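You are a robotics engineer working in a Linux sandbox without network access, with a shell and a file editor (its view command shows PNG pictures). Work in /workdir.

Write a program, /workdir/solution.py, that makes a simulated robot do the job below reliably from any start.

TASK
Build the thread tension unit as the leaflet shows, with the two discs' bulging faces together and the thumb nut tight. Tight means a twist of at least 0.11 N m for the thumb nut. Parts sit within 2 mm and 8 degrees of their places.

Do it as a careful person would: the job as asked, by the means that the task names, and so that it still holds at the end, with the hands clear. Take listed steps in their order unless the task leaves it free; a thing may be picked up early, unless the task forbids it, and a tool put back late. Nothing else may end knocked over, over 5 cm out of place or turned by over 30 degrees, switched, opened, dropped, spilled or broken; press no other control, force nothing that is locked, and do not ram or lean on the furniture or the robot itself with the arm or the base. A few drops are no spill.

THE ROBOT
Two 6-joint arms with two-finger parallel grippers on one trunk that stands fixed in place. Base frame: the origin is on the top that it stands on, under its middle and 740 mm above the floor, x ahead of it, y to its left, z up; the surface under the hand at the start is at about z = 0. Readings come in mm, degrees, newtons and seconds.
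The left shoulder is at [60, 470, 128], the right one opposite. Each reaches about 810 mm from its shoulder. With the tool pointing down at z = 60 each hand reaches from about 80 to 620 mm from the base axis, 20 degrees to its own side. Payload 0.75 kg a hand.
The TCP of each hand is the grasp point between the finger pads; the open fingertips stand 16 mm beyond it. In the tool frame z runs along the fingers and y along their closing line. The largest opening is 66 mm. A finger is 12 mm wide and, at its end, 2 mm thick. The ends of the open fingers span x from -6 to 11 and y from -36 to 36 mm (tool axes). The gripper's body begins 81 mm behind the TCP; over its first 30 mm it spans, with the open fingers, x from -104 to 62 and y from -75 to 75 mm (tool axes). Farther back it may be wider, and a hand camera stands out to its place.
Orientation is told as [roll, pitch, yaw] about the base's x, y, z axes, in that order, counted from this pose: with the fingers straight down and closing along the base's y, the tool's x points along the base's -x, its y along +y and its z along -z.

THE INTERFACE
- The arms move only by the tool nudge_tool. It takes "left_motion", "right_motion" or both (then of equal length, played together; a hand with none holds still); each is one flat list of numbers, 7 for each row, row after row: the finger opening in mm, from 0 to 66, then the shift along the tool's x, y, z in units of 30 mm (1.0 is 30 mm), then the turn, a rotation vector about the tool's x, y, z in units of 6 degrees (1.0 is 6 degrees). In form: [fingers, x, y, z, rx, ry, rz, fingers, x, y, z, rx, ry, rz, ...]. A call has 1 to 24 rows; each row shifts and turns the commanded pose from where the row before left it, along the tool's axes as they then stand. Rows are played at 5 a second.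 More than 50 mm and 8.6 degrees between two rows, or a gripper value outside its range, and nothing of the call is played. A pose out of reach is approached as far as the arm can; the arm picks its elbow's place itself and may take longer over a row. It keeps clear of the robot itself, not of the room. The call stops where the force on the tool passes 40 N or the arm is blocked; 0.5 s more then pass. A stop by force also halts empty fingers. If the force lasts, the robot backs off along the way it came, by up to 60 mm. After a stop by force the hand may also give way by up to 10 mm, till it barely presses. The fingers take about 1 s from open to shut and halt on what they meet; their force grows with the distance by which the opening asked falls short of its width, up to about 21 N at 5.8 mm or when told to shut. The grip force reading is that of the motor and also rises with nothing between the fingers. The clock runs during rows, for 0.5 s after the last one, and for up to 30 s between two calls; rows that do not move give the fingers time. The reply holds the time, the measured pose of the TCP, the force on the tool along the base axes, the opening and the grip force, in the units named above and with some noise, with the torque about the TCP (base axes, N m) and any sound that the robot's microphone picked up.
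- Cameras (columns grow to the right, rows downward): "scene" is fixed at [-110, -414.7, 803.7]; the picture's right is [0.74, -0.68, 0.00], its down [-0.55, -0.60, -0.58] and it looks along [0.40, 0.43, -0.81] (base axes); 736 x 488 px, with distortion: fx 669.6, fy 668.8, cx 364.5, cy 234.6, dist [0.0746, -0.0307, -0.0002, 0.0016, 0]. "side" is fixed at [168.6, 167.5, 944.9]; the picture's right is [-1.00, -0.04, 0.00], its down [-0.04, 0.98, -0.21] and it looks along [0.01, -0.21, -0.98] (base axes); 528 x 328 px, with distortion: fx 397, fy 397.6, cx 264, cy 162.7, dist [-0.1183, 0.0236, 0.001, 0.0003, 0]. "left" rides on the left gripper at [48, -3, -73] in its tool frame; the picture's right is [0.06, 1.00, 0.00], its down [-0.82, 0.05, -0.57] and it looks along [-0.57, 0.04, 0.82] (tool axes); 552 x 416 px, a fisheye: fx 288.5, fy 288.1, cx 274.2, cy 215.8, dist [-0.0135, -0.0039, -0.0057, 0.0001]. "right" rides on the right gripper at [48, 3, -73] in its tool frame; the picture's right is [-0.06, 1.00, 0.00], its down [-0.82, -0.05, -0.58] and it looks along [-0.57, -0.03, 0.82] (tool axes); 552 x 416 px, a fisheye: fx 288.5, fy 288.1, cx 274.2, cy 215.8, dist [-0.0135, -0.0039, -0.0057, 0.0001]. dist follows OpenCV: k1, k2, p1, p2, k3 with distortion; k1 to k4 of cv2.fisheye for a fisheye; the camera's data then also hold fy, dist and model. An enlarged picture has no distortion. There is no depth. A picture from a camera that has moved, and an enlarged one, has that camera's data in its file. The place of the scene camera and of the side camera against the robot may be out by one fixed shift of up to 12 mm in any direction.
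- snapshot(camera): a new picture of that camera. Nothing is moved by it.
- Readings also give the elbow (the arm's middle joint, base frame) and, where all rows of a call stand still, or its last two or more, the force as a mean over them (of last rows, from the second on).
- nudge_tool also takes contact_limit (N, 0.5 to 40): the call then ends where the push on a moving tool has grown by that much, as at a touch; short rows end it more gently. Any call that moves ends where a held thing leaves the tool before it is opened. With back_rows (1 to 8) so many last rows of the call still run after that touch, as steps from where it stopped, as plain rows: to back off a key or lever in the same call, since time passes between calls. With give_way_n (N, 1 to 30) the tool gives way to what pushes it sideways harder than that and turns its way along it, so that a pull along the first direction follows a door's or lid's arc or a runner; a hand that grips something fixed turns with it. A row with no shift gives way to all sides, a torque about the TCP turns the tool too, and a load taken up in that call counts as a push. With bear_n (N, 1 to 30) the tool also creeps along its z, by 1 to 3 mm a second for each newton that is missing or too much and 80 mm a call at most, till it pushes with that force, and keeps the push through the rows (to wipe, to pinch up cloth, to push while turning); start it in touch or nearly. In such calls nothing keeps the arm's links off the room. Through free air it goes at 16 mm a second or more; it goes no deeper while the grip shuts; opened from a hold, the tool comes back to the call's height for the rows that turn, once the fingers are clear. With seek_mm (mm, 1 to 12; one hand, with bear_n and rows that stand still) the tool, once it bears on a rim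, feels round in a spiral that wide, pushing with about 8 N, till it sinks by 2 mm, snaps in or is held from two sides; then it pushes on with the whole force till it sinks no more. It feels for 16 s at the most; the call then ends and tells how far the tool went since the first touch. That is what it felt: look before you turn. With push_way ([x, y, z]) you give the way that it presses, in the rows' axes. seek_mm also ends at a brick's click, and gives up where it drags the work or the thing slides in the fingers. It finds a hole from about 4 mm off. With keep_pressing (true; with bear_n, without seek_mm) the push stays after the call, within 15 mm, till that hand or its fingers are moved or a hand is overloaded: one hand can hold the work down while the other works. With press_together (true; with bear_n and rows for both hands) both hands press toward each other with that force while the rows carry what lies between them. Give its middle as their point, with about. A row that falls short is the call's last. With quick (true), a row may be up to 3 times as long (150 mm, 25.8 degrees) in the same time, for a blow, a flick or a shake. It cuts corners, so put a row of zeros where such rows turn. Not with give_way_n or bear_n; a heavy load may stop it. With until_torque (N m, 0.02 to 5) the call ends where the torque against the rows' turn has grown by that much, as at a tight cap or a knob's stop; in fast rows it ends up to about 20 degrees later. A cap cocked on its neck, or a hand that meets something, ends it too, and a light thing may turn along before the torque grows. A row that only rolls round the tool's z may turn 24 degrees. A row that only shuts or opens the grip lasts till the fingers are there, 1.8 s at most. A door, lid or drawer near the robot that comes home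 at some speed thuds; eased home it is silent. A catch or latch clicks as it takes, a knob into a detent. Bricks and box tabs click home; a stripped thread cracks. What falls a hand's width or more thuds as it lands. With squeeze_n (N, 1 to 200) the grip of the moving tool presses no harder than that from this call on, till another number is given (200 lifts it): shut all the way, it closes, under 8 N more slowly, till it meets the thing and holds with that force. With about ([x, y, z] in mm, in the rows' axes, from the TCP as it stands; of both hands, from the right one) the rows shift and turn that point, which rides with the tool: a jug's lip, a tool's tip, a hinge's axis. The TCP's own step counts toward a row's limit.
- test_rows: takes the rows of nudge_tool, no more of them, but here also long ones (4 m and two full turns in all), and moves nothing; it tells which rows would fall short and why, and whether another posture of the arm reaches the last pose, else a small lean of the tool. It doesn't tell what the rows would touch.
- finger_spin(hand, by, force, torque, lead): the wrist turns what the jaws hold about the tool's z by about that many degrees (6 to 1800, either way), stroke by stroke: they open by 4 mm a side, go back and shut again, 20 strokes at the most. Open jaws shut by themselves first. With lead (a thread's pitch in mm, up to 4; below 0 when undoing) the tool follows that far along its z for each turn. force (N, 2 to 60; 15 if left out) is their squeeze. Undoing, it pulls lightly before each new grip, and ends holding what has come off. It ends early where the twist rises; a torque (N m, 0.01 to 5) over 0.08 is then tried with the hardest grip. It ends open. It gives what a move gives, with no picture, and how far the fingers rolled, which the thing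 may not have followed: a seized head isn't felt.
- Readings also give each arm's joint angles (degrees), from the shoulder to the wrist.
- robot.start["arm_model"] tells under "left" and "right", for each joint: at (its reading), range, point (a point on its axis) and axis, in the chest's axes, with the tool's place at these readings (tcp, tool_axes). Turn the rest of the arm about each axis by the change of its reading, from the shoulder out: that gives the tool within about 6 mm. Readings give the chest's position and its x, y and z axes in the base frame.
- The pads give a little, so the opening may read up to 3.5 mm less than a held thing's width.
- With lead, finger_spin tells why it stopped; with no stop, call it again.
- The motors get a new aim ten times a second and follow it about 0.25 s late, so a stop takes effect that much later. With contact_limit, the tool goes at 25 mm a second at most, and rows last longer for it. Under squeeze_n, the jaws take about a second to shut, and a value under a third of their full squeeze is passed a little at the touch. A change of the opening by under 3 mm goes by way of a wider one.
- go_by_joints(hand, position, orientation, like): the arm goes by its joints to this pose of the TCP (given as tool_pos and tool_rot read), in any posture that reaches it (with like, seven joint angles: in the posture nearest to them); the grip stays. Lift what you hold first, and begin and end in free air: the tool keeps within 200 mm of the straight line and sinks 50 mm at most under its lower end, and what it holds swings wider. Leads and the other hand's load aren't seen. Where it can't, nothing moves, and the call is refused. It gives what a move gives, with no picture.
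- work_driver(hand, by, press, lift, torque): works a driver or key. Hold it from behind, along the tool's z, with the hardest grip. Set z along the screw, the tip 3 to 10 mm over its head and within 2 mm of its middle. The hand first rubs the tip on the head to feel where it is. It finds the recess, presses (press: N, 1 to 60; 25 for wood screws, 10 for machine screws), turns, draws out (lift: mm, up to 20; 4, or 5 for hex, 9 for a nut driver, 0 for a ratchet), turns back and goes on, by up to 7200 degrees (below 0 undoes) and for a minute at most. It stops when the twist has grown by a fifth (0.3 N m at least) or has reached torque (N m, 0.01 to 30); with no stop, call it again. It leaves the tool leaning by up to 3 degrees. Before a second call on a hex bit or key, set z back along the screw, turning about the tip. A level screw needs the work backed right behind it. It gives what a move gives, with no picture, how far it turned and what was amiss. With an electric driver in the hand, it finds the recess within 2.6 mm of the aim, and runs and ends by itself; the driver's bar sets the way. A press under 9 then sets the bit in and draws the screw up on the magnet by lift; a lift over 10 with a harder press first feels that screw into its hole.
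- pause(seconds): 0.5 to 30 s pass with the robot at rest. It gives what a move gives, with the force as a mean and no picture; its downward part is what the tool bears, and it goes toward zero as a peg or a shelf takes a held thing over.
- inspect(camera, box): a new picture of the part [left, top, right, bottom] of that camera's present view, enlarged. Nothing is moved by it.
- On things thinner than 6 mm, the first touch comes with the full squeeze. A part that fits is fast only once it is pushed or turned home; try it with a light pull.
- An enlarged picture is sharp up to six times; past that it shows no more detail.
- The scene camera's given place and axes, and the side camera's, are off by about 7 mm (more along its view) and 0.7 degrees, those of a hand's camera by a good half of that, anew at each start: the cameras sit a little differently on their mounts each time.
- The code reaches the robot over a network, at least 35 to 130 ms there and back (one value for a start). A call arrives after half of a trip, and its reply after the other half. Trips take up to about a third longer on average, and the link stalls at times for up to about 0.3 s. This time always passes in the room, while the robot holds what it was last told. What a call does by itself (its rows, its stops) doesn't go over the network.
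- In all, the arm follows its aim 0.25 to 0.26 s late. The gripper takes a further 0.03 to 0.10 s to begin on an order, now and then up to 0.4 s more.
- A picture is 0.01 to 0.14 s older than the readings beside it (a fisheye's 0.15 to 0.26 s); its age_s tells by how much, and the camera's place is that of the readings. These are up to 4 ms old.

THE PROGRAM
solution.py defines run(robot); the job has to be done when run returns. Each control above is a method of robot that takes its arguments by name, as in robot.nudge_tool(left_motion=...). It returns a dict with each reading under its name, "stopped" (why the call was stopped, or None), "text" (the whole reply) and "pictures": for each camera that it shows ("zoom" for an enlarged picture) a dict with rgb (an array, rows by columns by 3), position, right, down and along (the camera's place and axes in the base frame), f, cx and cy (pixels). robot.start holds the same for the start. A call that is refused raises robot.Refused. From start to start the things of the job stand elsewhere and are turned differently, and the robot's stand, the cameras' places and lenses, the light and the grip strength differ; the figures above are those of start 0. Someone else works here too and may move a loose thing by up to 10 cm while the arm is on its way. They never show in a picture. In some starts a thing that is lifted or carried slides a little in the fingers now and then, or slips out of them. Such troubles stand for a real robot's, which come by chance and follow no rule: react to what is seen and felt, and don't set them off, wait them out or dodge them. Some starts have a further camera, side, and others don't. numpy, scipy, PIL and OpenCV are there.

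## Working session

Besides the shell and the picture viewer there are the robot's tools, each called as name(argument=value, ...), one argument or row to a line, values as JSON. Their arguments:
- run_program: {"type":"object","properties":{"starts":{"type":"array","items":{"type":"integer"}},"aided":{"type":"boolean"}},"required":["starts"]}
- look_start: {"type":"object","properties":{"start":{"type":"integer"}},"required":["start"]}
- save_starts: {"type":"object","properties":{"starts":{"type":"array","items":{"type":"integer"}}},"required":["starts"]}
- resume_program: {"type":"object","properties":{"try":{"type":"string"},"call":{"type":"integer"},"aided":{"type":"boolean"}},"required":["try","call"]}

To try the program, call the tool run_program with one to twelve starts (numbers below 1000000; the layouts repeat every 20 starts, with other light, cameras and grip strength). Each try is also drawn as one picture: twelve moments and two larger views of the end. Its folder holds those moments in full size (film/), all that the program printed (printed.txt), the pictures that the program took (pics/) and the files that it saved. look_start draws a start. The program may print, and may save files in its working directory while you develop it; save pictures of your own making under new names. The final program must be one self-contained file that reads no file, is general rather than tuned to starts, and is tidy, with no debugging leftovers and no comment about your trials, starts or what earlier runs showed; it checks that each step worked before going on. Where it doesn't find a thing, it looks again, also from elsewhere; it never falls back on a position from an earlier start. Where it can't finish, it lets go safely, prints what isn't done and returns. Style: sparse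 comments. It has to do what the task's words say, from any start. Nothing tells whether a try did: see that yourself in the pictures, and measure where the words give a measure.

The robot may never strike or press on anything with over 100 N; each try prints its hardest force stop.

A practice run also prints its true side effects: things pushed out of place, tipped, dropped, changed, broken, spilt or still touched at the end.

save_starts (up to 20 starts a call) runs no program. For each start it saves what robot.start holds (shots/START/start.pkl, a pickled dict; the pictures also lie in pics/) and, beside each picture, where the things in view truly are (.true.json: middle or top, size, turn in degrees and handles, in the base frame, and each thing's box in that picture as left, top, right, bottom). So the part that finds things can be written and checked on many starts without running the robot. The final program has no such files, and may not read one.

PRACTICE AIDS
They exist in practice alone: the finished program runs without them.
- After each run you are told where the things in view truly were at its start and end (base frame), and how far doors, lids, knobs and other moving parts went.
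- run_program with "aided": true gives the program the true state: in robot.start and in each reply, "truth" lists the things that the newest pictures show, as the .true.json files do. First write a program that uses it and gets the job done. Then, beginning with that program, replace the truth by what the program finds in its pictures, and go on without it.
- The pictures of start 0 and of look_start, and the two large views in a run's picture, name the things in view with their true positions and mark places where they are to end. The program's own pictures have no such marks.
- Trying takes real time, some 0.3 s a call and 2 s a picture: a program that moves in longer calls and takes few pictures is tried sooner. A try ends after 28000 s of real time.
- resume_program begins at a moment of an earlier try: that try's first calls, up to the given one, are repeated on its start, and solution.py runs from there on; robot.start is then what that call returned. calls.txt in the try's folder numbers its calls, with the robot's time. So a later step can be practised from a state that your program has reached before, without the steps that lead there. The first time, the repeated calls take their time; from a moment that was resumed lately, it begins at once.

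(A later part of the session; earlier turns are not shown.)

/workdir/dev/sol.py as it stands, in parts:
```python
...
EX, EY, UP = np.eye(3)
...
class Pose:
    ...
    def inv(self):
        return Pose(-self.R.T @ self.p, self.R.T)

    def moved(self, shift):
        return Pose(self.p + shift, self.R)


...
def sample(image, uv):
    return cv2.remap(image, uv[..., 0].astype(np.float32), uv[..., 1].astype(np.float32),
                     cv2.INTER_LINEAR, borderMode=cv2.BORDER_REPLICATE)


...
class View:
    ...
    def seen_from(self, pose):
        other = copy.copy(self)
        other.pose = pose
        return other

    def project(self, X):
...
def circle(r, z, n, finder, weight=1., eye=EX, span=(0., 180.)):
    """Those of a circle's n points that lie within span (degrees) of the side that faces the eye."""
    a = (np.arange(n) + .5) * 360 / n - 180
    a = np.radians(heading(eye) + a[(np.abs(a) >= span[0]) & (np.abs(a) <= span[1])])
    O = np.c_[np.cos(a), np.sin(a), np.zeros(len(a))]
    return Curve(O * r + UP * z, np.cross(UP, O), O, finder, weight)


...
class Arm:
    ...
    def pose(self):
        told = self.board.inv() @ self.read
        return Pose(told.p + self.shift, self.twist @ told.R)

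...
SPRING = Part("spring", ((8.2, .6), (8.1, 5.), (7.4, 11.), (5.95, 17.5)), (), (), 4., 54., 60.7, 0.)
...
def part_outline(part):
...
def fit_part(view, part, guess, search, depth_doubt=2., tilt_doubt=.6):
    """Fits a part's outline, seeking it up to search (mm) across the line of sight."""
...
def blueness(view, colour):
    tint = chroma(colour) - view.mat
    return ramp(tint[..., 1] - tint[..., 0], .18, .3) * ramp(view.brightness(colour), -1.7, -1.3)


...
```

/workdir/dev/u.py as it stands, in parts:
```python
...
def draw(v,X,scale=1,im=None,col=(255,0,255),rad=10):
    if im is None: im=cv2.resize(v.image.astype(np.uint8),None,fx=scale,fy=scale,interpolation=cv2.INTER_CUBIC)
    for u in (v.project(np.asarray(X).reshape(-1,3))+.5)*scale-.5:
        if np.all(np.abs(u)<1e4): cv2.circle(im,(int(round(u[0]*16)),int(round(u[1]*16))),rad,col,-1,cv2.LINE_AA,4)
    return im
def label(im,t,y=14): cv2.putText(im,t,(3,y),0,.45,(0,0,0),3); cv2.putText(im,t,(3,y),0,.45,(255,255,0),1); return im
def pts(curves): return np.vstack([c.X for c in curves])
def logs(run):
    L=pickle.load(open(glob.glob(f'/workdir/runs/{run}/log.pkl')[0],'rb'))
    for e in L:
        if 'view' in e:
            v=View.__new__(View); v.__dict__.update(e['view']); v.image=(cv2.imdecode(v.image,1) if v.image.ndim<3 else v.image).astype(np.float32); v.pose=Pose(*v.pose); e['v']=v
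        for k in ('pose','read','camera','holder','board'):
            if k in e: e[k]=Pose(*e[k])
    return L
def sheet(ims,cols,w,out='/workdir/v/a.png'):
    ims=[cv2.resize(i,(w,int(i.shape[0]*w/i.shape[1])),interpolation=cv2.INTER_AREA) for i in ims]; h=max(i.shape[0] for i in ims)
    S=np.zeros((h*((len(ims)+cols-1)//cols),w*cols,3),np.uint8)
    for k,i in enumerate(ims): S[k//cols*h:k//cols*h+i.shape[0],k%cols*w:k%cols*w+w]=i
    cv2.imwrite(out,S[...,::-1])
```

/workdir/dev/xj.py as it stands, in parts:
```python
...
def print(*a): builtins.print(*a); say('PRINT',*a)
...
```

run_program(
  starts=[20,21,23,25,27,28,29,30,31,32,33,34],
  aided=true,
)

```text
start 20: the program ran to its end; ended at 568 s after 633 calls; force stops 0; side effects: none; picture: runs/022_start20/film.png
truly, at the start (base frame, mm): tension disc middle [170.0, -175.0, 21.0], turned -90.0 degrees; tension disc middle [160.0, 145.0, 21.0], turned -90.0 degrees; spring cup middle [225.0, -100.0, 21.0], turned -90.0 degrees; beehive spring middle [74.0, 76.0, 9.0], turned -148.0 degrees; stop washer middle [270.0, -185.0, 20.0], turned -90.0 degrees; numbered dial middle [299.0, 223.0, 18.0], turned 26.0 degrees; thumb nut middle [314.0, 161.0, 18.0], turned 36.0 degrees; tension unit leaflet middle [515.0, 20.0, 133.0], turned -90.0 degrees; tension stud holder middle [220.0, 20.0, 51.0], turned -90.0 degrees; tension unit job board middle [245.0, 20.0, 13.0], turned -90.0 degrees
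truly, at the end (base frame, mm): tension disc middle [220.0, 20.0, 47.0], turned -95.0 degrees; tension disc middle [220.0, 20.0, 50.0], turned -84.0 degrees; spring cup middle [219.0, 20.0, 56.0], turned -78.0 degrees; beehive spring middle [220.0, 20.0, 63.0], turned -19.0 degrees; stop washer middle [270.0, -185.0, 20.0], turned -90.0 degrees; numbered dial middle [299.0, 223.0, 18.0], turned 26.0 degrees; thumb nut middle [314.0, 161.0, 18.0], turned 36.0 degrees; white mailer left lid wing middle [243.0, -794.0, 2.0], turned to 0.0 degrees (shut 90.0, open 0.0); white mailer left inner wall middle [83.0, -716.0, 2.0], turned to 0.0 degrees (shut 90.0, open 0.0); white mailer left back ear middle [162.0, -782.0, 2.0], turned to 0.0 degrees (shut 90.0, open 0.0); white mailer left wall top middle [83.0, -745.0, 2.0], turned to 0.0 degrees (shut 90.0, open 0.0)
truly, parts that move: white mailer left lid wing turns from 90 (shut) to 0 (open) degrees: 0 at the start, 0 to 0 on the way, 0 at the end; white mailer left inner wall turns from 90 (shut) to 0 (open) degrees: 0 at the start, 0 to 0 on the way, 0 at the end; white mailer left back ear turns from 90 (shut) to 0 (open) degrees: 0 at the start, 0 to 0 on the way, 0 at the end; white mailer left wall top turns from 90 (shut) to 0 (open) degrees: 0 at the start, 0 to 0 on the way, 0 at the end
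Once more, as the spring is not where it was seen.
Once more, as the spring is not seated on the stud.
Once more, as the spring is not to be seen.
Once more, as the spring is not to be seen.
Once more, as the spring is not to be seen.
Stopped, as the spring is not to be seen.
Not done: spring, stop washer, dial, thumb nut
left 4 pics 450 t 568 real 1319

start 21: the program ran to its end; ended at 588 s after 702 calls; force stops 0; side effects: none; picture: runs/022_start21/film.png
truly, at the start (base frame, mm): tension disc middle [270.0, -125.0, 21.0], turned -90.0 degrees; tension disc middle [260.0, 195.0, 21.0], turned -90.0 degrees; spring cup middle [325.0, -50.0, 21.0], turned -90.0 degrees; beehive spring middle [404.0, 120.0, 20.0], turned 88.0 degrees; stop washer middle [370.0, -135.0, 20.0], turned -90.0 degrees; numbered dial middle [316.0, 190.0, 18.0], turned -23.0 degrees; thumb nut middle [469.0, -133.0, 18.0], turned 126.0 degrees; tension stud holder middle [320.0, 70.0, 51.0], turned -90.0 degrees; tension unit job board middle [345.0, 70.0, 13.0], turned -90.0 degrees; tension unit leaflet middle [617.0, 100.0, 133.0], turned -91.0 degrees
truly, at the end (base frame, mm): tension disc middle [320.0, 70.0, 47.0], turned -84.0 degrees; tension disc middle [320.0, 71.0, 50.0], turned -115.0 degrees; spring cup middle [320.0, 70.0, 56.0], turned -71.0 degrees; beehive spring middle [320.0, 70.0, 63.0], turned 47.0 degrees; stop washer middle [370.0, -135.0, 20.0], turned -90.0 degrees; numbered dial middle [316.0, 190.0, 18.0], turned -23.0 degrees; thumb nut middle [469.0, -133.0, 18.0], turned 126.0 degrees; white mailer left inner wall middle [183.0, -666.0, 2.0], turned to 0.0 degrees (shut 90.0, open 0.0); white mailer left wall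 top middle [183.0, -695.0, 2.0], turned to 0.0 degrees (shut 90.0, open 0.0); white mailer left back ear middle [262.0, -731.0, 2.0], turned to 0.0 degrees (shut 90.0, open 0.0); white mailer left lid wing middle [343.0, -744.0, 2.0], turned to 0.0 degrees (shut 90.0, open 0.0); white mailer left outer wall middle [183.0, -725.0, 2.0], turned to -0.0 degrees (shut 90.0, open 0.0); white mailer left front ear middle [104.0, -732.0, 2.0], turned to -0.0 degrees (shut 90.0, open 0.0); white mailer lid middle [342.0, -835.0, 2.0], turned to -0.0 degrees (shut 90.0, open 0.0); white mailer back wall middle [263.0, -835.0, 2.0], turned to -0.0 degrees (shut 90.0, open 0.0); white mailer tuck flap middle [417.0, -835.0, 2.0], turned to -0.0 degrees (shut 90.0, open 0.0)
truly, parts that move: white mailer left inner wall turns from 90 (shut) to 0 (open) degrees: 0 at the start, 0 to 0 on the way, 0 at the end; white mailer left wall top turns from 90 (shut) to 0 (open) degrees: 0 at the start, 0 to 0 on the way, 0 at the end; white mailer left back ear turns from 90 (shut) to 0 (open) degrees: 0 at the start, 0 to 0 on the way, 0 at the end; white mailer left lid wing turns from 90 (shut) to 0 (open) degrees: 0 at the start, 0 to 0 on the way, 0 at the end; white mailer left outer wall turns from 90 (shut) to 0 (open) degrees: -0 at the start, -0 to -0 on the way, -0 at the end; white mailer lid turns from 90 (shut) to 0 (open) degrees: -0 at the start, -0 to -0 on the way, -0 at the end; white mailer back wall turns from 90 (shut) to 0 (open) degrees: -0 at the start, -0 to -0 on the way, -0 at the end; white mailer tuck flap turns from 90 (shut) to 0 (open) degrees: -0 at the start, -0 to -0 on the way, -0 at the end
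Once more, as the spring is not seated on the stud.
Once more, as the spring is not to be seen.
Once more, as the spring is not to be seen.
Once more, as the spring is not to be seen.
Once more, as the spring is not to be seen.
Stopped, as the spring is not to be seen.
Not done: spring, stop washer, dial, thumb nut
left 4 pics 502 t 588 real 1406

start 23: the program ran to its end; ended at 447 s after 270 calls; force stops 0; side effects: none; picture: runs/022_start23/film.png
truly, at the start (base frame, mm): tension disc middle [220.0, -225.0, 21.0], turned -90.0 degrees; tension disc middle [210.0, 95.0, 21.0], turned -90.0 degrees; spring cup middle [275.0, -150.0, 21.0], turned -90.0 degrees; beehive spring middle [164.0, -23.0, 20.0], turned 127.0 degrees; stop washer middle [320.0, -235.0, 20.0], turned -90.0 degrees; numbered dial middle [355.0, -58.0, 18.0], turned -131.0 degrees; thumb nut middle [361.0, -141.0, 18.0], turned -52.0 degrees
truly, at the end (base frame, mm): tension disc middle [273.0, -35.0, 48.0], turned -89.0 degrees; tension disc middle [273.0, -36.0, 50.0], turned -88.0 degrees; spring cup middle [273.0, -35.0, 56.0], turned -91.0 degrees; beehive spring middle [273.0, -35.0, 63.0], turned 113.0 degrees; stop washer middle [274.0, -35.0, 73.0], turned -77.0 degrees; numbered dial middle [273.0, -35.0, 73.0], turned -104.0 degrees; thumb nut middle [273.0, -35.0, 86.0], turned 72.0 degrees; white mailer left inner wall middle [133.0, -766.0, 2.0], turned to 0.0 degrees (shut 90.0, open 0.0); white mailer left lid wing middle [293.0, -844.0, 2.0], turned to 0.0 degrees (shut 90.0, open 0.0)
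truly, parts that move: white mailer left inner wall turns from 90 (shut) to 0 (open) degrees: 0 at the start, 0 to 0 on the way, 0 at the end; white mailer left lid wing turns from 90 (shut) to 0 (open) degrees: 0 at the start, 0 to 0 on the way, 0 at the end
The thumb nut took a twist of 0.16 N m.
left 0 pics 86 t 447 real 830

start 25: the program ran to its end; ended at 443 s after 266 calls; force stops 0; side effects: none; picture: runs/022_start25/film.png
truly, at the start (base frame, mm): tension disc middle [220.0, -175.0, 21.0], turned -90.0 degrees; tension disc middle [210.0, 145.0, 21.0], turned -90.0 degrees; spring cup middle [275.0, -100.0, 21.0], turned -90.0 degrees; beehive spring middle [368.0, 8.0, 20.0], turned -154.0 degrees; stop washer middle [320.0, -185.0, 20.0], turned -90.0 degrees; numbered dial middle [403.0, 111.0, 18.0], turned 1.0 degrees; thumb nut middle [221.0, 216.0, 18.0], turned -156.0 degrees; tension stud holder middle [270.0, 20.0, 51.0], turned -90.0 degrees; tension unit job board middle [295.0, 20.0, 13.0], turned -90.0 degrees; tension unit leaflet middle [571.0, 18.0, 133.0], turned -90.0 degrees
truly, at the end (base frame, mm): tension disc middle [270.0, 21.0, 48.0], turned -83.0 degrees; tension disc middle [270.0, 21.0, 50.0], turned -100.0 degrees; spring cup middle [270.0, 21.0, 56.0], turned -84.0 degrees; beehive spring middle [269.0, 21.0, 63.0], turned -173.0 degrees; numbered dial middle [270.0, 21.0, 73.0], turned 22.0 degrees; thumb nut middle [269.0, 21.0, 86.0], turned -55.0 degrees; white mailer left inner wall middle [133.0, -716.0, 2.0], turned to 0.0 degrees (shut 90.0, open 0.0); white mailer left lid wing middle [293.0, -794.0, 2.0], turned to 0.0 degrees (shut 90.0, open 0.0); white mailer left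 back ear middle [212.0, -782.0, 2.0], turned to 0.0 degrees (shut 90.0, open 0.0); white mailer left wall top middle [133.0, -745.0, 2.0], turned to 0.0 degrees (shut 90.0, open 0.0); white mailer left outer wall middle [133.0, -775.0, 2.0], turned to -0.0 degrees (shut 90.0, open 0.0)
truly, parts that move: white mailer left inner wall turns from 90 (shut) to 0 (open) degrees: 0 at the start, 0 to 0 on the way, 0 at the end; white mailer left lid wing turns from 90 (shut) to 0 (open) degrees: 0 at the start, 0 to 0 on the way, 0 at the end; white mailer left back ear turns from 90 (shut) to 0 (open) degrees: 0 at the start, 0 to 0 on the way, 0 at the end; white mailer left outer wall turns from 90 (shut) to 0 (open) degrees: -0 at the start, -0 to -0 on the way, -0 at the end; white mailer left wall top turns from 90 (shut) to 0 (open) degrees: 0 at the start, 0 to 0 on the way, 0 at the end
The thumb nut took a twist of 0.13 N m.
left 0 pics 84 t 443 real 807

start 27: the program ran to its end; ended at 304 s after 244 calls; force stops 0; side effects: none; picture: runs/022_start27/film.png
truly, at the start (base frame, mm): tension disc middle [270.0, -125.0, 21.0], turned -90.0 degrees; tension disc middle [260.0, 195.0, 21.0], turned -90.0 degrees; spring cup middle [325.0, -50.0, 21.0], turned -90.0 degrees; beehive spring middle [162.0, 229.0, 7.0], turned 100.0 degrees; stop washer middle [370.0, -135.0, 20.0], turned -90.0 degrees; numbered dial middle [430.0, -24.0, 18.0], turned -92.0 degrees; thumb nut middle [145.0, 0.0, 7.0], turned 63.0 degrees; tension stud holder middle [320.0, 70.0, 51.0], turned -90.0 degrees; tension unit job board middle [345.0, 70.0, 13.0], turned -90.0 degrees; tension unit leaflet middle [619.0, 60.0, 133.0], turned -89.0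 degrees
truly, at the end (base frame, mm): tension disc middle [321.0, 70.0, 48.0], turned -85.0 degrees; tension disc middle [320.0, 70.0, 51.0], turned -100.0 degrees; spring cup middle [320.0, 70.0, 57.0], turned -75.0 degrees; beehive spring middle [255.0, 317.0, 20.0], turned 115.0 degrees; stop washer middle [370.0, -135.0, 20.0], turned -90.0 degrees; numbered dial middle [430.0, -24.0, 18.0], turned -92.0 degrees; thumb nut middle [145.0, 0.0, 7.0], turned 63.0 degrees; white mailer left inner wall middle [183.0, -666.0, 2.0], turned to 0.0 degrees (shut 90.0, open 0.0); white mailer left wall top middle [183.0, -695.0, 2.0], turned to 0.0 degrees (shut 90.0, open 0.0); white mailer left back ear middle [262.0, -731.0, 2.0], turned to 0.0 degrees (shut 90.0, open 0.0); white mailer left lid wing middle [343.0, -744.0, 2.0], turned to 0.0 degrees (shut 90.0, open 0.0); white mailer left outer wall middle [183.0, -725.0, 2.0], turned to -0.0 degrees (shut 90.0, open 0.0); white mailer left front ear middle [104.0, -732.0, 2.0], turned to -0.0 degrees (shut 90.0, open 0.0); white mailer lid middle [342.0, -835.0, 2.0], turned to -0.0 degrees (shut 90.0, open 0.0); white mailer back wall middle [263.0, -835.0, 2.0], turned to -0.0 degrees (shut 90.0, open 0.0); white mailer tuck flap middle [417.0, -835.0, 2.0], turned to -0.0 degrees (shut 90.0, open 0.0)
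truly, parts that move: white mailer left inner wall turns from 90 (shut) to 0 (open) degrees: 0 at the start, 0 to 0 on the way, 0 at the end; white mailer left wall top turns from 90 (shut) to 0 (open) degrees: 0 at the start, 0 to 0 on the way, 0 at the end; white mailer left back ear turns from 90 (shut) to 0 (open) degrees: 0 at the start, 0 to 0 on the way, 0 at the end; white mailer left lid wing turns from 90 (shut) to 0 (open) degrees: 0 at the start, 0 to 0 on the way, 0 at the end; white mailer left outer wall turns from 90 (shut) to 0 (open) degrees: -0 at the start, -0 to -0 on the way, -0 at the end; white mailer lid turns from 90 (shut) to 0 (open) degrees: -0 at the start, -0 to -0 on the way, -0 at the end; white mailer back wall turns from 90 (shut) to 0 (open) degrees: -0 at the start, -0 to -0 on the way, -0 at the end; white mailer tuck flap turns from 90 (shut) to 0 (open) degrees: -0 at the start, -0 to -0 on the way, -0 at the end
Once more, as the left arm was stopped.
Once more, as the spring is not where it was seen.
Once more, as something is in the way at the spring.
Once more, as something is in the way at the spring.
Once more, as something is in the way at the spring.
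Stopped, as something is in the way at the spring.
Not done: spring, stop washer, dial, thumb nut
left 4 pics 140 t 304 real 608

start 28: the program ran to its end; ended at 511 s after 556 calls; force stops 0; side effects: none; picture: runs/022_start28/film.png
truly, at the start (base frame, mm): tension disc middle [220.0, -175.0, 21.0], turned -90.0 degrees; tension disc middle [210.0, 145.0, 21.0], turned -90.0 degrees; spring cup middle [275.0, -100.0, 21.0], turned -90.0 degrees; beehive spring middle [404.0, 21.0, 20.0], turned -32.0 degrees; stop washer middle [320.0, -185.0, 20.0], turned -90.0 degrees; numbered dial middle [220.0, 221.0, 18.0], turned -103.0 degrees; thumb nut middle [146.0, 150.0, 18.0], turned -128.0 degrees; tension stud holder middle [270.0, 20.0, 51.0], turned -90.0 degrees; tension unit job board middle [295.0, 20.0, 13.0], turned -90.0 degrees; tension unit leaflet middle [562.0, 38.0, 133.0], turned -90.0 degrees
truly, at the end (base frame, mm): tension disc middle [270.0, 20.0, 47.0], turned -80.0 degrees; tension disc middle [269.0, 20.0, 50.0], turned -95.0 degrees; spring cup middle [270.0, 19.0, 56.0], turned -83.0 degrees; numbered dial middle [270.0, 19.0, 73.0], turned -108.0 degrees; thumb nut middle [146.0, 150.0, 18.0], turned -128.0 degrees; white mailer left inner wall middle [133.0, -716.0, 2.0], turned to 0.0 degrees (shut 90.0, open 0.0); white mailer left lid wing middle [293.0, -794.0, 2.0], turned to 0.0 degrees (shut 90.0, open 0.0); white mailer left back ear middle [212.0, -781.0, 2.0], turned to 0.0 degrees (shut 90.0, open 0.0); white mailer left wall top middle [133.0, -745.0, 2.0], turned to 0.0 degrees (shut 90.0, open 0.0); white mailer left outer wall middle [133.0, -775.0, 2.0], turned to -0.0 degrees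 (shut 90.0, open 0.0)
truly, parts that move: white mailer left inner wall turns from 90 (shut) to 0 (open) degrees: 0 at the start, 0 to 0 on the way, 0 at the end; white mailer left lid wing turns from 90 (shut) to 0 (open) degrees: 0 at the start, 0 to 0 on the way, 0 at the end; white mailer left back ear turns from 90 (shut) to 0 (open) degrees: 0 at the start, 0 to 0 on the way, 0 at the end; white mailer left wall top turns from 90 (shut) to 0 (open) degrees: 0 at the start, 0 to 0 on the way, 0 at the end; white mailer left outer wall turns from 90 (shut) to 0 (open) degrees: -0 at the start, -0 to -0 on the way, -0 at the end
Once more, as the thumb nut is not where it was seen.
Once more, as the thumb nut is not to be seen.
Once more, as the thumb nut is not where it was seen.
Once more, as the thumb nut is not to be seen.
Once more, as the thumb nut is not where it was seen.
Stopped, as the thumb nut is not to be seen.
Not done: thumb nut
left 1 pics 376 t 511 real 1219

start 29: the program ran to its end; ended at 445 s after 565 calls; force stops 0; side effects: none; picture: runs/022_start29/film.png
truly, at the start (base frame, mm): tension disc middle [170.0, -125.0, 21.0], turned -90.0 degrees; tension disc middle [160.0, 195.0, 21.0], turned -90.0 degrees; spring cup middle [225.0, -50.0, 21.0], turned -90.0 degrees; beehive spring middle [80.0, 185.0, 9.0], turned 110.0 degrees; stop washer middle [270.0, -135.0, 20.0], turned -90.0 degrees; numbered dial middle [104.0, 230.0, 18.0], turned 126.0 degrees; thumb nut middle [286.0, -29.0, 18.0], turned -19.0 degrees; tension unit leaflet middle [509.0, 99.0, 133.0], turned -90.0 degrees; tension stud holder middle [220.0, 70.0, 51.0], turned -90.0 degrees; tension unit job board middle [245.0,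 70.0, 13.0], turned -90.0 degrees
truly, at the end (base frame, mm): tension disc middle [220.0, 70.0, 47.0], turned -95.0 degrees; tension disc middle [220.0, 69.0, 50.0], turned -82.0 degrees; spring cup middle [220.0, 70.0, 56.0], turned -82.0 degrees; beehive spring middle [219.0, 69.0, 63.0], turned 39.0 degrees; stop washer middle [270.0, -135.0, 20.0], turned -90.0 degrees; numbered dial middle [104.0, 230.0, 18.0], turned 126.0 degrees; thumb nut middle [286.0, -29.0, 18.0], turned -19.0 degrees; white mailer left lid wing middle [243.0, -744.0, 2.0], turned to 0.0 degrees (shut 90.0, open 0.0); white mailer left back ear middle [162.0, -732.0, 2.0], turned to 0.0 degrees (shut 90.0, open 0.0); white mailer left inner wall middle [83.0, -666.0, 2.0], turned to 0.0 degrees (shut 90.0, open 0.0); white mailer left wall top middle [83.0, -695.0, 2.0], turned to 0.0 degrees (shut 90.0, open 0.0); white mailer left outer wall middle [83.0, -725.0, 2.0], turned to -0.0 degrees (shut 90.0, open 0.0); white mailer tuck flap middle [317.0, -835.0, 2.0], turned to -0.0 degrees (shut 90.0, open 0.0); tension unit leaflet middle [509.0, 99.0, 133.0], turned -90.0 degrees; white mailer lid middle [242.0, -835.0, 2.0], turned to -0.0 degrees (shut 90.0, open 0.0)
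truly, parts that move: white mailer left lid wing turns from 90 (shut) to 0 (open) degrees: 0 at the start, 0 to 0 on the way, 0 at the end; white mailer left back ear turns from 90 (shut) to 0 (open) degrees: 0 at the start, 0 to 0 on the way, 0 at the end; white mailer left inner wall turns from 90 (shut) to 0 (open) degrees: 0 at the start, 0 to 0 on the way, 0 at the end; white mailer left wall top turns from 90 (shut) to 0 (open) degrees: 0 at the start, 0 to 0 on the way, 0 at the end; white mailer left outer wall turns from 90 (shut) to 0 (open) degrees: -0 at the start, -0 to -0 on the way, -0 at the end; white mailer tuck flap turns from 90 (shut) to 0 (open) degrees: -0 at the start, -0 to -0 on the way, -0 at the end; white mailer lid turns from 90 (shut) to 0 (open) degrees: -0 at the start, -0 to -0 on the way, -0 at the end
Once more, as the spring is not where it was seen.
Once more, as the spring is not seated on the stud.
Once more, as the spring is not to be seen.
Once more, as the spring is not to be seen.
Once more, as the spring is not to be seen.
Stopped, as the spring is not to be seen.
Not done: spring, stop washer, dial, thumb nut
left 4 pics 403 t 445 real 1158

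start 30: the program ran to its end; ended at 569 s after 701 calls; force stops 0; side effects: none; picture: runs/022_start30/film.png
truly, at the start (base frame, mm): tension disc middle [270.0, -175.0, 21.0], turned -90.0 degrees; tension disc middle [260.0, 145.0, 21.0], turned -90.0 degrees; spring cup middle [325.0, -100.0, 21.0], turned -90.0 degrees; beehive spring middle [237.0, -49.0, 20.0], turned -60.0 degrees; stop washer middle [370.0, -185.0, 20.0], turned -90.0 degrees; numbered dial middle [469.0, 40.0, 18.0], turned -14.0 degrees; thumb nut middle [436.0, 103.0, 18.0], turned 98.0 degrees; tension stud holder middle [320.0, 20.0, 51.0], turned -90.0 degrees; tension unit job board middle [345.0, 20.0, 13.0], turned -90.0 degrees; tension unit leaflet middle [611.0, 54.0, 133.0], turned -91.0 degrees
truly, at the end (base frame, mm): tension disc middle [320.0, 20.0, 47.0], turned -88.0 degrees; tension disc middle [319.0, 20.0, 50.0], turned -92.0 degrees; spring cup middle [320.0, 20.0, 56.0], turned -88.0 degrees; beehive spring middle [319.0, 19.0, 68.0], turned -59.0 degrees; stop washer middle [370.0, -185.0, 20.0], turned -90.0 degrees; numbered dial middle [469.0, 40.0, 18.0], turned -14.0 degrees; thumb nut middle [436.0, 103.0, 18.0], turned 98.0 degrees; white mailer left inner wall middle [183.0, -716.0, 2.0], turned to 0.0 degrees (shut 90.0, open 0.0); white mailer left wall top middle [183.0, -745.0, 2.0], turned to 0.0 degrees (shut 90.0, open 0.0); white mailer left back ear middle [262.0, -782.0, 2.0], turned to 0.0 degrees (shut 90.0, open 0.0); white mailer left lid wing middle [343.0, -794.0, 2.0], turned to 0.0 degrees (shut 90.0, open 0.0); white mailer left outer wall middle [183.0, -775.0, 2.0], turned to -0.0 degrees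 (shut 90.0, open 0.0)
truly, parts that move: white mailer left inner wall turns from 90 (shut) to 0 (open) degrees: 0 at the start, 0 to 0 on the way, 0 at the end; white mailer left wall top turns from 90 (shut) to 0 (open) degrees: 0 at the start, 0 to 0 on the way, 0 at the end; white mailer left back ear turns from 90 (shut) to 0 (open) degrees: 0 at the start, 0 to 0 on the way, 0 at the end; white mailer left lid wing turns from 90 (shut) to 0 (open) degrees: 0 at the start, 0 to 0 on the way, 0 at the end; white mailer left outer wall turns from 90 (shut) to 0 (open) degrees: -0 at the start, -0 to -0 on the way, -0 at the end
Once more, as the spring is not seated on the stud.
Once more, as the spring is not to be seen.
Once more, as the spring is not to be seen.
Once more, as the spring is not to be seen.
Once more, as the spring is not to be seen.
Stopped, as the spring is not to be seen.
Not done: spring, stop washer, dial, thumb nut
left 4 pics 497 t 569 real 1402

start 31: the program ran to its end; ended at 568 s after 684 calls; force stops 0; side effects: none; picture: runs/022_start31/film.png
truly, at the start (base frame, mm): tension disc middle [270.0, -125.0, 21.0], turned -90.0 degrees; tension disc middle [260.0, 195.0, 21.0], turned -90.0 degrees; spring cup middle [325.0, -50.0, 21.0], turned -90.0 degrees; beehive spring middle [357.0, 352.0, 20.0], turned -144.0 degrees; stop washer middle [370.0, -135.0, 20.0], turned -90.0 degrees; numbered dial middle [397.0, -46.0, 18.0], turned -32.0 degrees; thumb nut middle [402.0, -154.0, 18.0], turned 13.0 degrees; tension stud holder middle [320.0, 70.0, 51.0], turned -90.0 degrees; tension unit job board middle [345.0, 70.0, 13.0], turned -90.0 degrees; tension unit leaflet middle [611.0, 86.0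, 133.0], turned -90.0 degrees
truly, at the end (base frame, mm): tension disc middle [320.0, 70.0, 48.0], turned -83.0 degrees; tension disc middle [320.0, 70.0, 51.0], turned -87.0 degrees; spring cup middle [320.0, 71.0, 57.0], turned -86.0 degrees; beehive spring middle [357.0, 352.0, 20.0], turned -145.0 degrees; stop washer middle [370.0, -135.0, 20.0], turned -90.0 degrees; numbered dial middle [397.0, -46.0, 18.0], turned -32.0 degrees; thumb nut middle [402.0, -154.0, 18.0], turned 13.0 degrees; white mailer left inner wall middle [183.0, -666.0, 2.0], turned to 0.0 degrees (shut 90.0, open 0.0); white mailer left wall top middle [183.0, -695.0, 2.0], turned to 0.0 degrees (shut 90.0, open 0.0); white mailer left back ear middle [262.0, -732.0, 2.0], turned to 0.0 degrees (shut 90.0, open 0.0); white mailer left lid wing middle [343.0, -744.0, 2.0], turned to 0.0 degrees (shut 90.0, open 0.0); white mailer left outer wall middle [183.0, -725.0, 2.0], turned to -0.0 degrees (shut 90.0, open 0.0); white mailer left front ear middle [103.0, -732.0, 2.0], turned to -0.0 degrees (shut 90.0, open 0.0); white mailer lid middle [342.0, -835.0, 2.0], turned to -0.0 degrees (shut 90.0, open 0.0)
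truly, parts that move: white mailer left inner wall turns from 90 (shut) to 0 (open) degrees: 0 at the start, 0 to 0 on the way, 0 at the end; white mailer left wall top turns from 90 (shut) to 0 (open) degrees: 0 at the start, 0 to 0 on the way, 0 at the end; white mailer left back ear turns from 90 (shut) to 0 (open) degrees: 0 at the start, 0 to 0 on the way, 0 at the end; white mailer left lid wing turns from 90 (shut) to 0 (open) degrees: 0 at the start, 0 to 0 on the way, 0 at the end; white mailer left outer wall turns from 90 (shut) to 0 (open) degrees: -0 at the start, -0 to -0 on the way, -0 at the end; white mailer left front ear turns from 90 (shut) to 0 (open) degrees: -0 at the start, -0 to -0 on the way, -0 at the end; white mailer lid turns from 90 (shut) to 0 (open) degrees: -0 at the start, -0 to -0 on the way, -0 at the end; white mailer back wall turns from 90 (shut) to 0 (open) degrees: -0 at the start, -0 to -0 on the way, -0 at the end
Once more, as the spring cup is not seated on the stud.
Once more, as the spring cup is not to be seen.
Once more, as the spring cup is not to be seen.
Once more, as the spring cup is not to be seen.
Once more, as the spring cup is not to be seen.
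Stopped, as the spring cup is not to be seen.
Not done: spring cup, spring, stop washer, dial, thumb nut
left 5 pics 494 t 568 real 1386

start 32: the program ran to its end; ended at 536 s after 663 calls; force stops 0; side effects: none; picture: runs/022_start32/film.png
truly, at the start (base frame, mm): tension disc middle [170.0, -125.0, 21.0], turned -90.0 degrees; tension disc middle [160.0, 195.0, 21.0], turned -90.0 degrees; spring cup middle [225.0, -50.0, 21.0], turned -90.0 degrees; beehive spring middle [59.0, 144.0, 9.0], turned -68.0 degrees; stop washer middle [270.0, -135.0, 20.0], turned -90.0 degrees; numbered dial middle [368.0, -17.0, 18.0], turned 4.0 degrees; thumb nut middle [292.0, -181.0, 18.0], turned 25.0 degrees; tension stud holder middle [220.0, 70.0, 51.0], turned -90.0 degrees; tension unit job board middle [245.0, 70.0, 13.0], turned -90.0 degrees; tension unit leaflet middle [517.0, 76.0, 133.0], turned -88.0 degrees
truly, at the end (base frame, mm): tension disc middle [220.0, 70.0, 47.0], turned -95.0 degrees; tension disc middle [220.0, 70.0, 50.0], turned -83.0 degrees; spring cup middle [219.0, 70.0, 56.0], turned -84.0 degrees; beehive spring middle [219.0, 71.0, 68.0], turned -122.0 degrees; stop washer middle [270.0, -135.0, 20.0], turned -90.0 degrees; numbered dial middle [368.0, -17.0, 18.0], turned 4.0 degrees; thumb nut middle [292.0, -181.0, 18.0], turned 25.0 degrees; white mailer left lid wing middle [243.0, -744.0, 2.0], turned to 0.0 degrees (shut 90.0, open 0.0); white mailer left back ear middle [162.0, -732.0, 2.0], turned to 0.0 degrees (shut 90.0, open 0.0); white mailer left inner wall middle [83.0, -666.0, 2.0], turned to 0.0 degrees (shut 90.0, open 0.0); white mailer left wall top middle [83.0, -695.0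, 2.0], turned to 0.0 degrees (shut 90.0, open 0.0); white mailer left outer wall middle [83.0, -725.0, 2.0], turned to -0.0 degrees (shut 90.0, open 0.0); white mailer tuck flap middle [317.0, -835.0, 2.0], turned to -0.0 degrees (shut 90.0, open 0.0); white mailer lid middle [242.0, -835.0, 2.0], turned to -0.0 degrees (shut 90.0, open 0.0)
truly, parts that move: white mailer left lid wing turns from 90 (shut) to 0 (open) degrees: 0 at the start, 0 to 0 on the way, 0 at the end; white mailer left back ear turns from 90 (shut) to 0 (open) degrees: 0 at the start, 0 to 0 on the way, 0 at the end; white mailer left inner wall turns from 90 (shut) to 0 (open) degrees: 0 at the start, 0 to 0 on the way, 0 at the end; white mailer tuck flap turns from 90 (shut) to 0 (open) degrees: -0 at the start, -0 to -0 on the way, -0 at the end; white mailer lid turns from 90 (shut) to 0 (open) degrees: -0 at the start, -0 to -0 on the way, -0 at the end; white mailer left outer wall turns from 90 (shut) to 0 (open) degrees: -0 at the start, -0 to -0 on the way, -0 at the end; white mailer left wall top turns from 90 (shut) to 0 (open) degrees: 0 at the start, 0 to 0 on the way, 0 at the end
Once more, as the spring is not seated on the stud.
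Once more, as the spring is not to be seen.
Once more, as the spring is not to be seen.
Once more, as the spring is not to be seen.
Once more, as the spring is not to be seen.
Stopped, as the spring is not to be seen.
Not done: spring, stop washer, dial, thumb nut
left 4 pics 474 t 536 real 1348

start 33: the program ran to its end; ended at 487 s after 658 calls; force stops 0; side effects: none; picture: runs/022_start33/film.png
truly, at the start (base frame, mm): tension disc middle [170.0, -125.0, 21.0], turned -90.0 degrees; tension disc middle [160.0, 195.0, 21.0], turned -90.0 degrees; spring cup middle [225.0, -50.0, 21.0], turned -90.0 degrees; beehive spring middle [272.0, 347.0, 20.0], turned -42.0 degrees; stop washer middle [270.0, -135.0, 20.0], turned -90.0 degrees; numbered dial middle [309.0, -69.0, 18.0], turned -79.0 degrees; thumb nut middle [280.0, 102.0, 18.0], turned -93.0 degrees; tension unit leaflet middle [514.0, 87.0, 133.0], turned -90.0 degrees; tension stud holder middle [220.0, 70.0, 51.0], turned -90.0 degrees; tension unit job board middle [245.0, 70.0, 13.0], turned -90.0 degrees
truly, at the end (base frame, mm): tension disc middle [220.0, 70.0, 47.0], turned -92.0 degrees; tension disc middle [220.0, 69.0, 50.0], turned -84.0 degrees; spring cup middle [220.0, 70.0, 56.0], turned -85.0 degrees; beehive spring middle [219.0, 71.0, 63.0], turned -81.0 degrees; stop washer middle [270.0, -135.0, 20.0], turned -90.0 degrees; numbered dial middle [309.0, -69.0, 18.0], turned -79.0 degrees; thumb nut middle [280.0, 102.0, 18.0], turned -93.0 degrees; white mailer left lid wing middle [243.0, -744.0, 2.0], turned to 0.0 degrees (shut 90.0, open 0.0); white mailer left back ear middle [162.0, -732.0, 2.0], turned to 0.0 degrees (shut 90.0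, open 0.0); white mailer left inner wall middle [83.0, -666.0, 2.0], turned to 0.0 degrees (shut 90.0, open 0.0); white mailer left wall top middle [83.0, -695.0, 2.0], turned to 0.0 degrees (shut 90.0, open 0.0); white mailer left outer wall middle [83.0, -725.0, 2.0], turned to -0.0 degrees (shut 90.0, open 0.0); white mailer tuck flap middle [317.0, -835.0, 2.0], turned to -0.0 degrees (shut 90.0, open 0.0); white mailer lid middle [242.0, -835.0, 2.0], turned to -0.0 degrees (shut 90.0, open 0.0); tension unit leaflet middle [514.0, 87.0, 133.0], turned -90.0 degrees
truly, parts that move: white mailer left lid wing turns from 90 (shut) to 0 (open) degrees: 0 at the start, 0 to 0 on the way, 0 at the end; white mailer left back ear turns from 90 (shut) to 0 (open) degrees: 0 at the start, 0 to 0 on the way, 0 at the end; white mailer left inner wall turns from 90 (shut) to 0 (open) degrees: 0 at the start, 0 to 0 on the way, 0 at the end; white mailer left wall top turns from 90 (shut) to 0 (open) degrees: 0 at the start, 0 to 0 on the way, 0 at the end; white mailer left outer wall turns from 90 (shut) to 0 (open) degrees: -0 at the start, -0 to -0 on the way, -0 at the end; white mailer tuck flap turns from 90 (shut) to 0 (open) degrees: -0 at the start, -0 to -0 on the way, -0 at the end; white mailer lid turns from 90 (shut) to 0 (open) degrees: -0 at the start, -0 to -0 on the way, -0 at the end
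Once more, as the spring is not seated on the stud.
Once more, as the spring is not to be seen.
Once more, as the spring is not to be seen.
Once more, as the spring is not to be seen.
Once more, as the spring is not to be seen.
Stopped, as the spring is not to be seen.
Not done: spring, stop washer, dial, thumb nut
left 4 pics 484 t 487 real 1334

start 34: the program ran to its end; ended at 432 s after 456 calls; force stops 0; side effects: none; picture: runs/022_start34/film.png
truly, at the start (base frame, mm): tension disc middle [270.0, -125.0, 21.0], turned -90.0 degrees; tension disc middle [260.0, 195.0, 21.0], turned -90.0 degrees; spring cup middle [325.0, -50.0, 21.0], turned -90.0 degrees; beehive spring middle [229.0, 71.0, 20.0], turned 169.0 degrees; stop washer middle [370.0, -135.0, 20.0], turned -90.0 degrees; numbered dial middle [200.0, 144.0, 18.0], turned 140.0 degrees; thumb nut middle [426.0, -70.0, 18.0], turned 64.0 degrees; tension stud holder middle [320.0, 70.0, 51.0], turned -90.0 degrees; tension unit job board middle [345.0, 70.0, 13.0], turned -90.0 degrees; tension unit leaflet middle [609.0, 134.0, 133.0], turned -90.0 degrees
truly, at the end (base frame, mm): tension disc middle [320.0, 70.0, 47.0], turned -84.0 degrees; tension disc middle [320.0, 70.0, 50.0], turned -101.0 degrees; spring cup middle [320.0, 70.0, 56.0], turned -71.0 degrees; beehive spring middle [320.0, 71.0, 63.0], turned -172.0 degrees; stop washer middle [320.0, 70.0, 73.0], turned -71.0 degrees; numbered dial middle [201.0, 144.0, 27.0], turned 118.0 degrees; thumb nut middle [426.0, -70.0, 18.0], turned 64.0 degrees; white mailer left inner wall middle [183.0, -666.0, 2.0], turned to 0.0 degrees (shut 90.0, open 0.0); white mailer left wall top middle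 [183.0, -695.0, 2.0], turned to 0.0 degrees (shut 90.0, open 0.0); white mailer left back ear middle [262.0, -731.0, 2.0], turned to 0.0 degrees (shut 90.0, open 0.0); white mailer left lid wing middle [343.0, -744.0, 2.0], turned to 0.0 degrees (shut 90.0, open 0.0); white mailer left outer wall middle [183.0, -725.0, 2.0], turned to -0.0 degrees (shut 90.0, open 0.0); white mailer left front ear middle [104.0, -732.0, 2.0], turned to -0.0 degrees (shut 90.0, open 0.0); white mailer lid middle [342.0, -835.0, 2.0], turned to -0.0 degrees (shut 90.0, open 0.0); white mailer back wall middle [263.0, -835.0, 2.0], turned to -0.0 degrees (shut 90.0, open 0.0); white mailer tuck flap middle [417.0, -835.0, 2.0], turned to -0.0 degrees (shut 90.0, open 0.0)
truly, parts that move: white mailer left inner wall turns from 90 (shut) to 0 (open) degrees: 0 at the start, 0 to 0 on the way, 0 at the end; white mailer left wall top turns from 90 (shut) to 0 (open) degrees: 0 at the start, 0 to 0 on the way, 0 at the end; white mailer left back ear turns from 90 (shut) to 0 (open) degrees: 0 at the start, 0 to 0 on the way, 0 at the end; white mailer left lid wing turns from 90 (shut) to 0 (open) degrees: 0 at the start, 0 to 0 on the way, 0 at the end; white mailer left outer wall turns from 90 (shut) to 0 (open) degrees: -0 at the start, -0 to -0 on the way, -0 at the end; white mailer lid turns from 90 (shut) to 0 (open) degrees: -0 at the start, -0 to -0 on the way, -0 at the end; white mailer back wall turns from 90 (shut) to 0 (open) degrees: -0 at the start, -0 to -0 on the way, -0 at the end; white mailer tuck flap turns from 90 (shut) to 0 (open) degrees: -0 at the start, -0 to -0 on the way, -0 at the end
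Once more, as the dial is not in the fingers.
Once more, as the dial is not where it was seen.
Once more, as the dial is not where it was seen.
Once more, as the dial is not to be seen.
Once more, as the dial is not where it was seen.
Stopped, as the dial is not where it was seen.
Not done: dial, thumb nut
left 2 pics 304 t 432 real 1034
```

```bash
cd /workdir
for s in 20 21 29 33 30 32 31; do echo "## $s"; grep -B9 'is not seated' runs/022_start$s/trace.txt | cut -c1-190 | grep -v -e '> is_s' -e 'seated False' -e PRINT; done
```

```text
## 20
    holder True [0.63 0.2 ] -0.1 z 0.48 [-1.83  0.53 -0.55]
    dip 7.3 tips [-1.33  3.06 90.52]
    fit#70 thread 0.71 at [-0.    0.16 82.86] d [ 0.36 -0.79 -1.6 ] tilt 0.8
    held [-2.72  0.2   6.6 ] axis [-0. -0.] true ([219.0, 21.0, 95.0], -20.0, 1) holder [([220.0, 20.0, 51.0], -90.0, 0)] off [-0.23  0.65 -6.11]
    slide miss [ 0.5  -0.78  1.38] op 15.1
    slide miss [-0.71  0.49 -2.52] op 30.1
    holder True [0.37 0.19] 0.0 z 0.21 [-1.82  0.53 -0.55]
## 21
    holder True [1.91 0.41] -0.2 z 0.85 [-0.65  0.82 -5.03]
    dip 7.5 tips [-0.75  1.98 88.32]
    fit#45 thread 0.78 at [-0.56  1.74 83.7 ] d [ 0.09 -0.05 -0.16] tilt 1.3
    held [-0.34  0.01  4.52] axis [-0. -0.] true ([319.0, 72.0, 95.0], 47.0, 1) holder [([320.0, 70.0, 51.0], -90.0, 0)] off [-0.59  1.78 -6.2 ]
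    slide miss [ 0.11 -0.66  0.75] op 15.4
    slide miss [-1.62  2.58 -2.83] op 30.1
    holder True [1.73 0.27] -0.2 z 0.65 [-0.66  0.8  -5.03]
## 29
    holder True [ 1.26 -0.15] -0.1 z 2.40 [-0.23 -0.55  0.27]
    dip 9.3 tips [ 1.15  1.81 87.59]
    fit#58 thread 0.84 at [ 1.52  1.52 83.43] d [-0.02  0.02  0.  ] tilt 1.7
    held [-0.52  0.22  4.15] axis [-0.01  0.  ] true ([221.0, 71.0, 94.0], 41.0, 2) holder [([220.0, 70.0, 51.0], -90.0, 0)] off [ 1.52  1.52 -6.57]
    slide miss [ 0.63 -0.63  0.3 ] op 15.1
    slide miss [-0.4   0.1  -3.58] op 30.1
    holder True [ 0.98 -0.5 ] -0.1 z 2.18 [-0.21 -0.54  0.27]
## 33
    holder True [1.53 1.27] -0.2 z -1.44 [ 1.94 -0.93  2.01]
    dip 7.7 tips [-0.45  1.8  92.52]
    fit#48 thread 0.61 at [ 1.1  -1.01 80.52] d [ 0.7  -1.56 -3.06] tilt 1.3
    held [-2.28  0.4  10.  ] axis [-0.01 -0.01] true ([220.0, 70.0, 95.0], -81.0, 1) holder [([220.0, 70.0, 51.0], -90.0, 0)] off [ 0.68 -0.04 -7.52]
    slide miss [ 0.45 -0.11 -0.74] op 15.2
    slide miss [-0.59  1.7  -1.04] op 30.0
    holder True [1.57 1.34] -0.1 z -2.02 [ 1.99 -0.94  2.01]
## 30
    holder True [0.   0.02] 0.4 z -1.43 [-1.8  -1.7   0.42]
    dip 9.0 tips [-0.83 -3.84 92.82]
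    fit#46 thread 0.82 at [ 1.35 -0.04 82.33] d [ 0.3   0.52 -0.99] tilt 1.2
    held [-3.52 -0.06 10.02] axis [-0.07 -0.01] true ([319.0, 17.0, 94.0], -60.0, 9) holder [([320.0, 20.0, 51.0], -90.0, 0)] off [ 1.16 -0.39 -7.03]
    slide miss [0.73 0.98 3.19] op 14.8
    slide miss [-0.6  -0.29 -3.74] op 31.0
    holder True [0.14 0.31] 0.3 z -2.78 [-1.81 -1.71  0.42]
## 32
    holder True [0.09 0.71] -0.1 z -0.88 [-1.02 -2.98 -0.55]
    dip 10.2 tips [-0.51  3.69 91.53]
    fit#51 thread 0.92 at [ 0.56  1.97 83.55] d [-0.31  0.77  0.84] tilt 1.6
    held [-3.64  0.62  7.99] axis [ 0.15 -0.02] true ([219.0, 73.0, 95.0], -122.0, 8) holder [([220.0, 70.0, 51.0], -90.0, 0)] off [ 0.65  1.81 -6.98]
    slide miss [ 0.23 -0.27  0.56] op 15.1
    slide miss [-1.1   2.   -1.82] op 30.2
    holder True [0.15 0.44] -0.0 z -1.02 [-0.99 -2.99 -0.55]
## 31
    dip 6.1 tips [-0.93 -2.27 80.72]
    fit#40 thread 0.83 at [-0.62 -1.78 78.51] d [-0.   -0.02  0.02] tilt 9.3
    held [ 0.06 -0.07  2.29] axis [-0.43  0.  ] true ([320.0, 70.0, 81.0], -86.0, 10) holder [([320.0, 70.0, 51.0], -90.0, 0)] off [ -0.62  -1.78 -11.5 ]
    slide miss [ 0.86 -0.77  0.39] op 22.9
    slide miss [-0.7  -0.4  -3.82] op 38.0
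    holder True [3.15 3.06] -0.3 z -2.02 [-1.49 -1.47  0.56]
    fit#41 is_seated 0.88 at [-4.39 -4.72  2.91] d [-1.24 -1.67  2.91] tilt 0.1
```

```bash
cd /workdir && cat > dev/t21.py <<'EOF'
from u import *
ims=[]
for s in (20,21,29,33,30,32,23,25):
    L=logs('022_start%d'%s)
    e=[e for e in L if e['step']=='is_seated' and e['part']=='spring'][0]; v=e['v']
    seat=e['holder'].moved(UP*SPRING.seat); w=v.seen_from(seat.inv()@v.pose)
    def blue(*heights):
        X = np.vstack([circle(6, z, 36, None, 1., w.pose.p, (30, 70)).X for z in heights])
        return blueness(w, sample(w.image, w.project(X)[None])).mean()
    f=fit_part(w,SPRING,Pose(),3,1.)
    print(s,'%.2f %.2f'%(blue(*np.arange(11,16,.5)),blue(*np.arange(28,33,.5))),'%.2f'%f.share,f.pose.p,[(t['centre'],t['tilt']) for t in e['truth'] if 'beehive' in t['name']])
    u=w.project(UP*10).astype(int); im=draw(w,pts(part_outline(SPRING)(w.pose.p,w)),scale=2,rad=12); ims.append(label(im[2*u[1]-190:2*u[1]+190,2*u[0]-190:2*u[0]+190].copy(),str(s)))
sheet(ims,4,330)
EOF
cd dev && python3 t21.py
```

```text
20 0.69 0.33 0.69 [-0.24  0.51 -1.62] [([220.0, 20.0, 63.0], 0)]
21 0.98 0.45 0.72 [ 0.13 -0.41 -1.8 ] [([320.0, 70.0, 63.0], 0)]
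29 0.96 0.36 0.71 [-0.83 -0.22 -0.39] [([219.0, 69.0, 63.0], 0)]
33 0.79 0.31 0.67 [-0.16  0.69 -1.75] [([219.0, 71.0, 63.0], 0)]
30 0.51 0.72 0.62 [0.42 1.25 3.74] [([319.0, 19.0, 68.0], 11)]
32 0.74 0.87 0.64 [0.05 1.87 1.68] [([219.0, 71.0, 68.0], 12)]
23 0.86 0.23 0.76 [-0.32 -1.93  1.91] [([270.0, -30.0, 63.0], 0)]
25 0.90 0.20 0.65 [-0.62 -1.03 -1.21] [([269.0, 19.0, 63.0], 0)]
```

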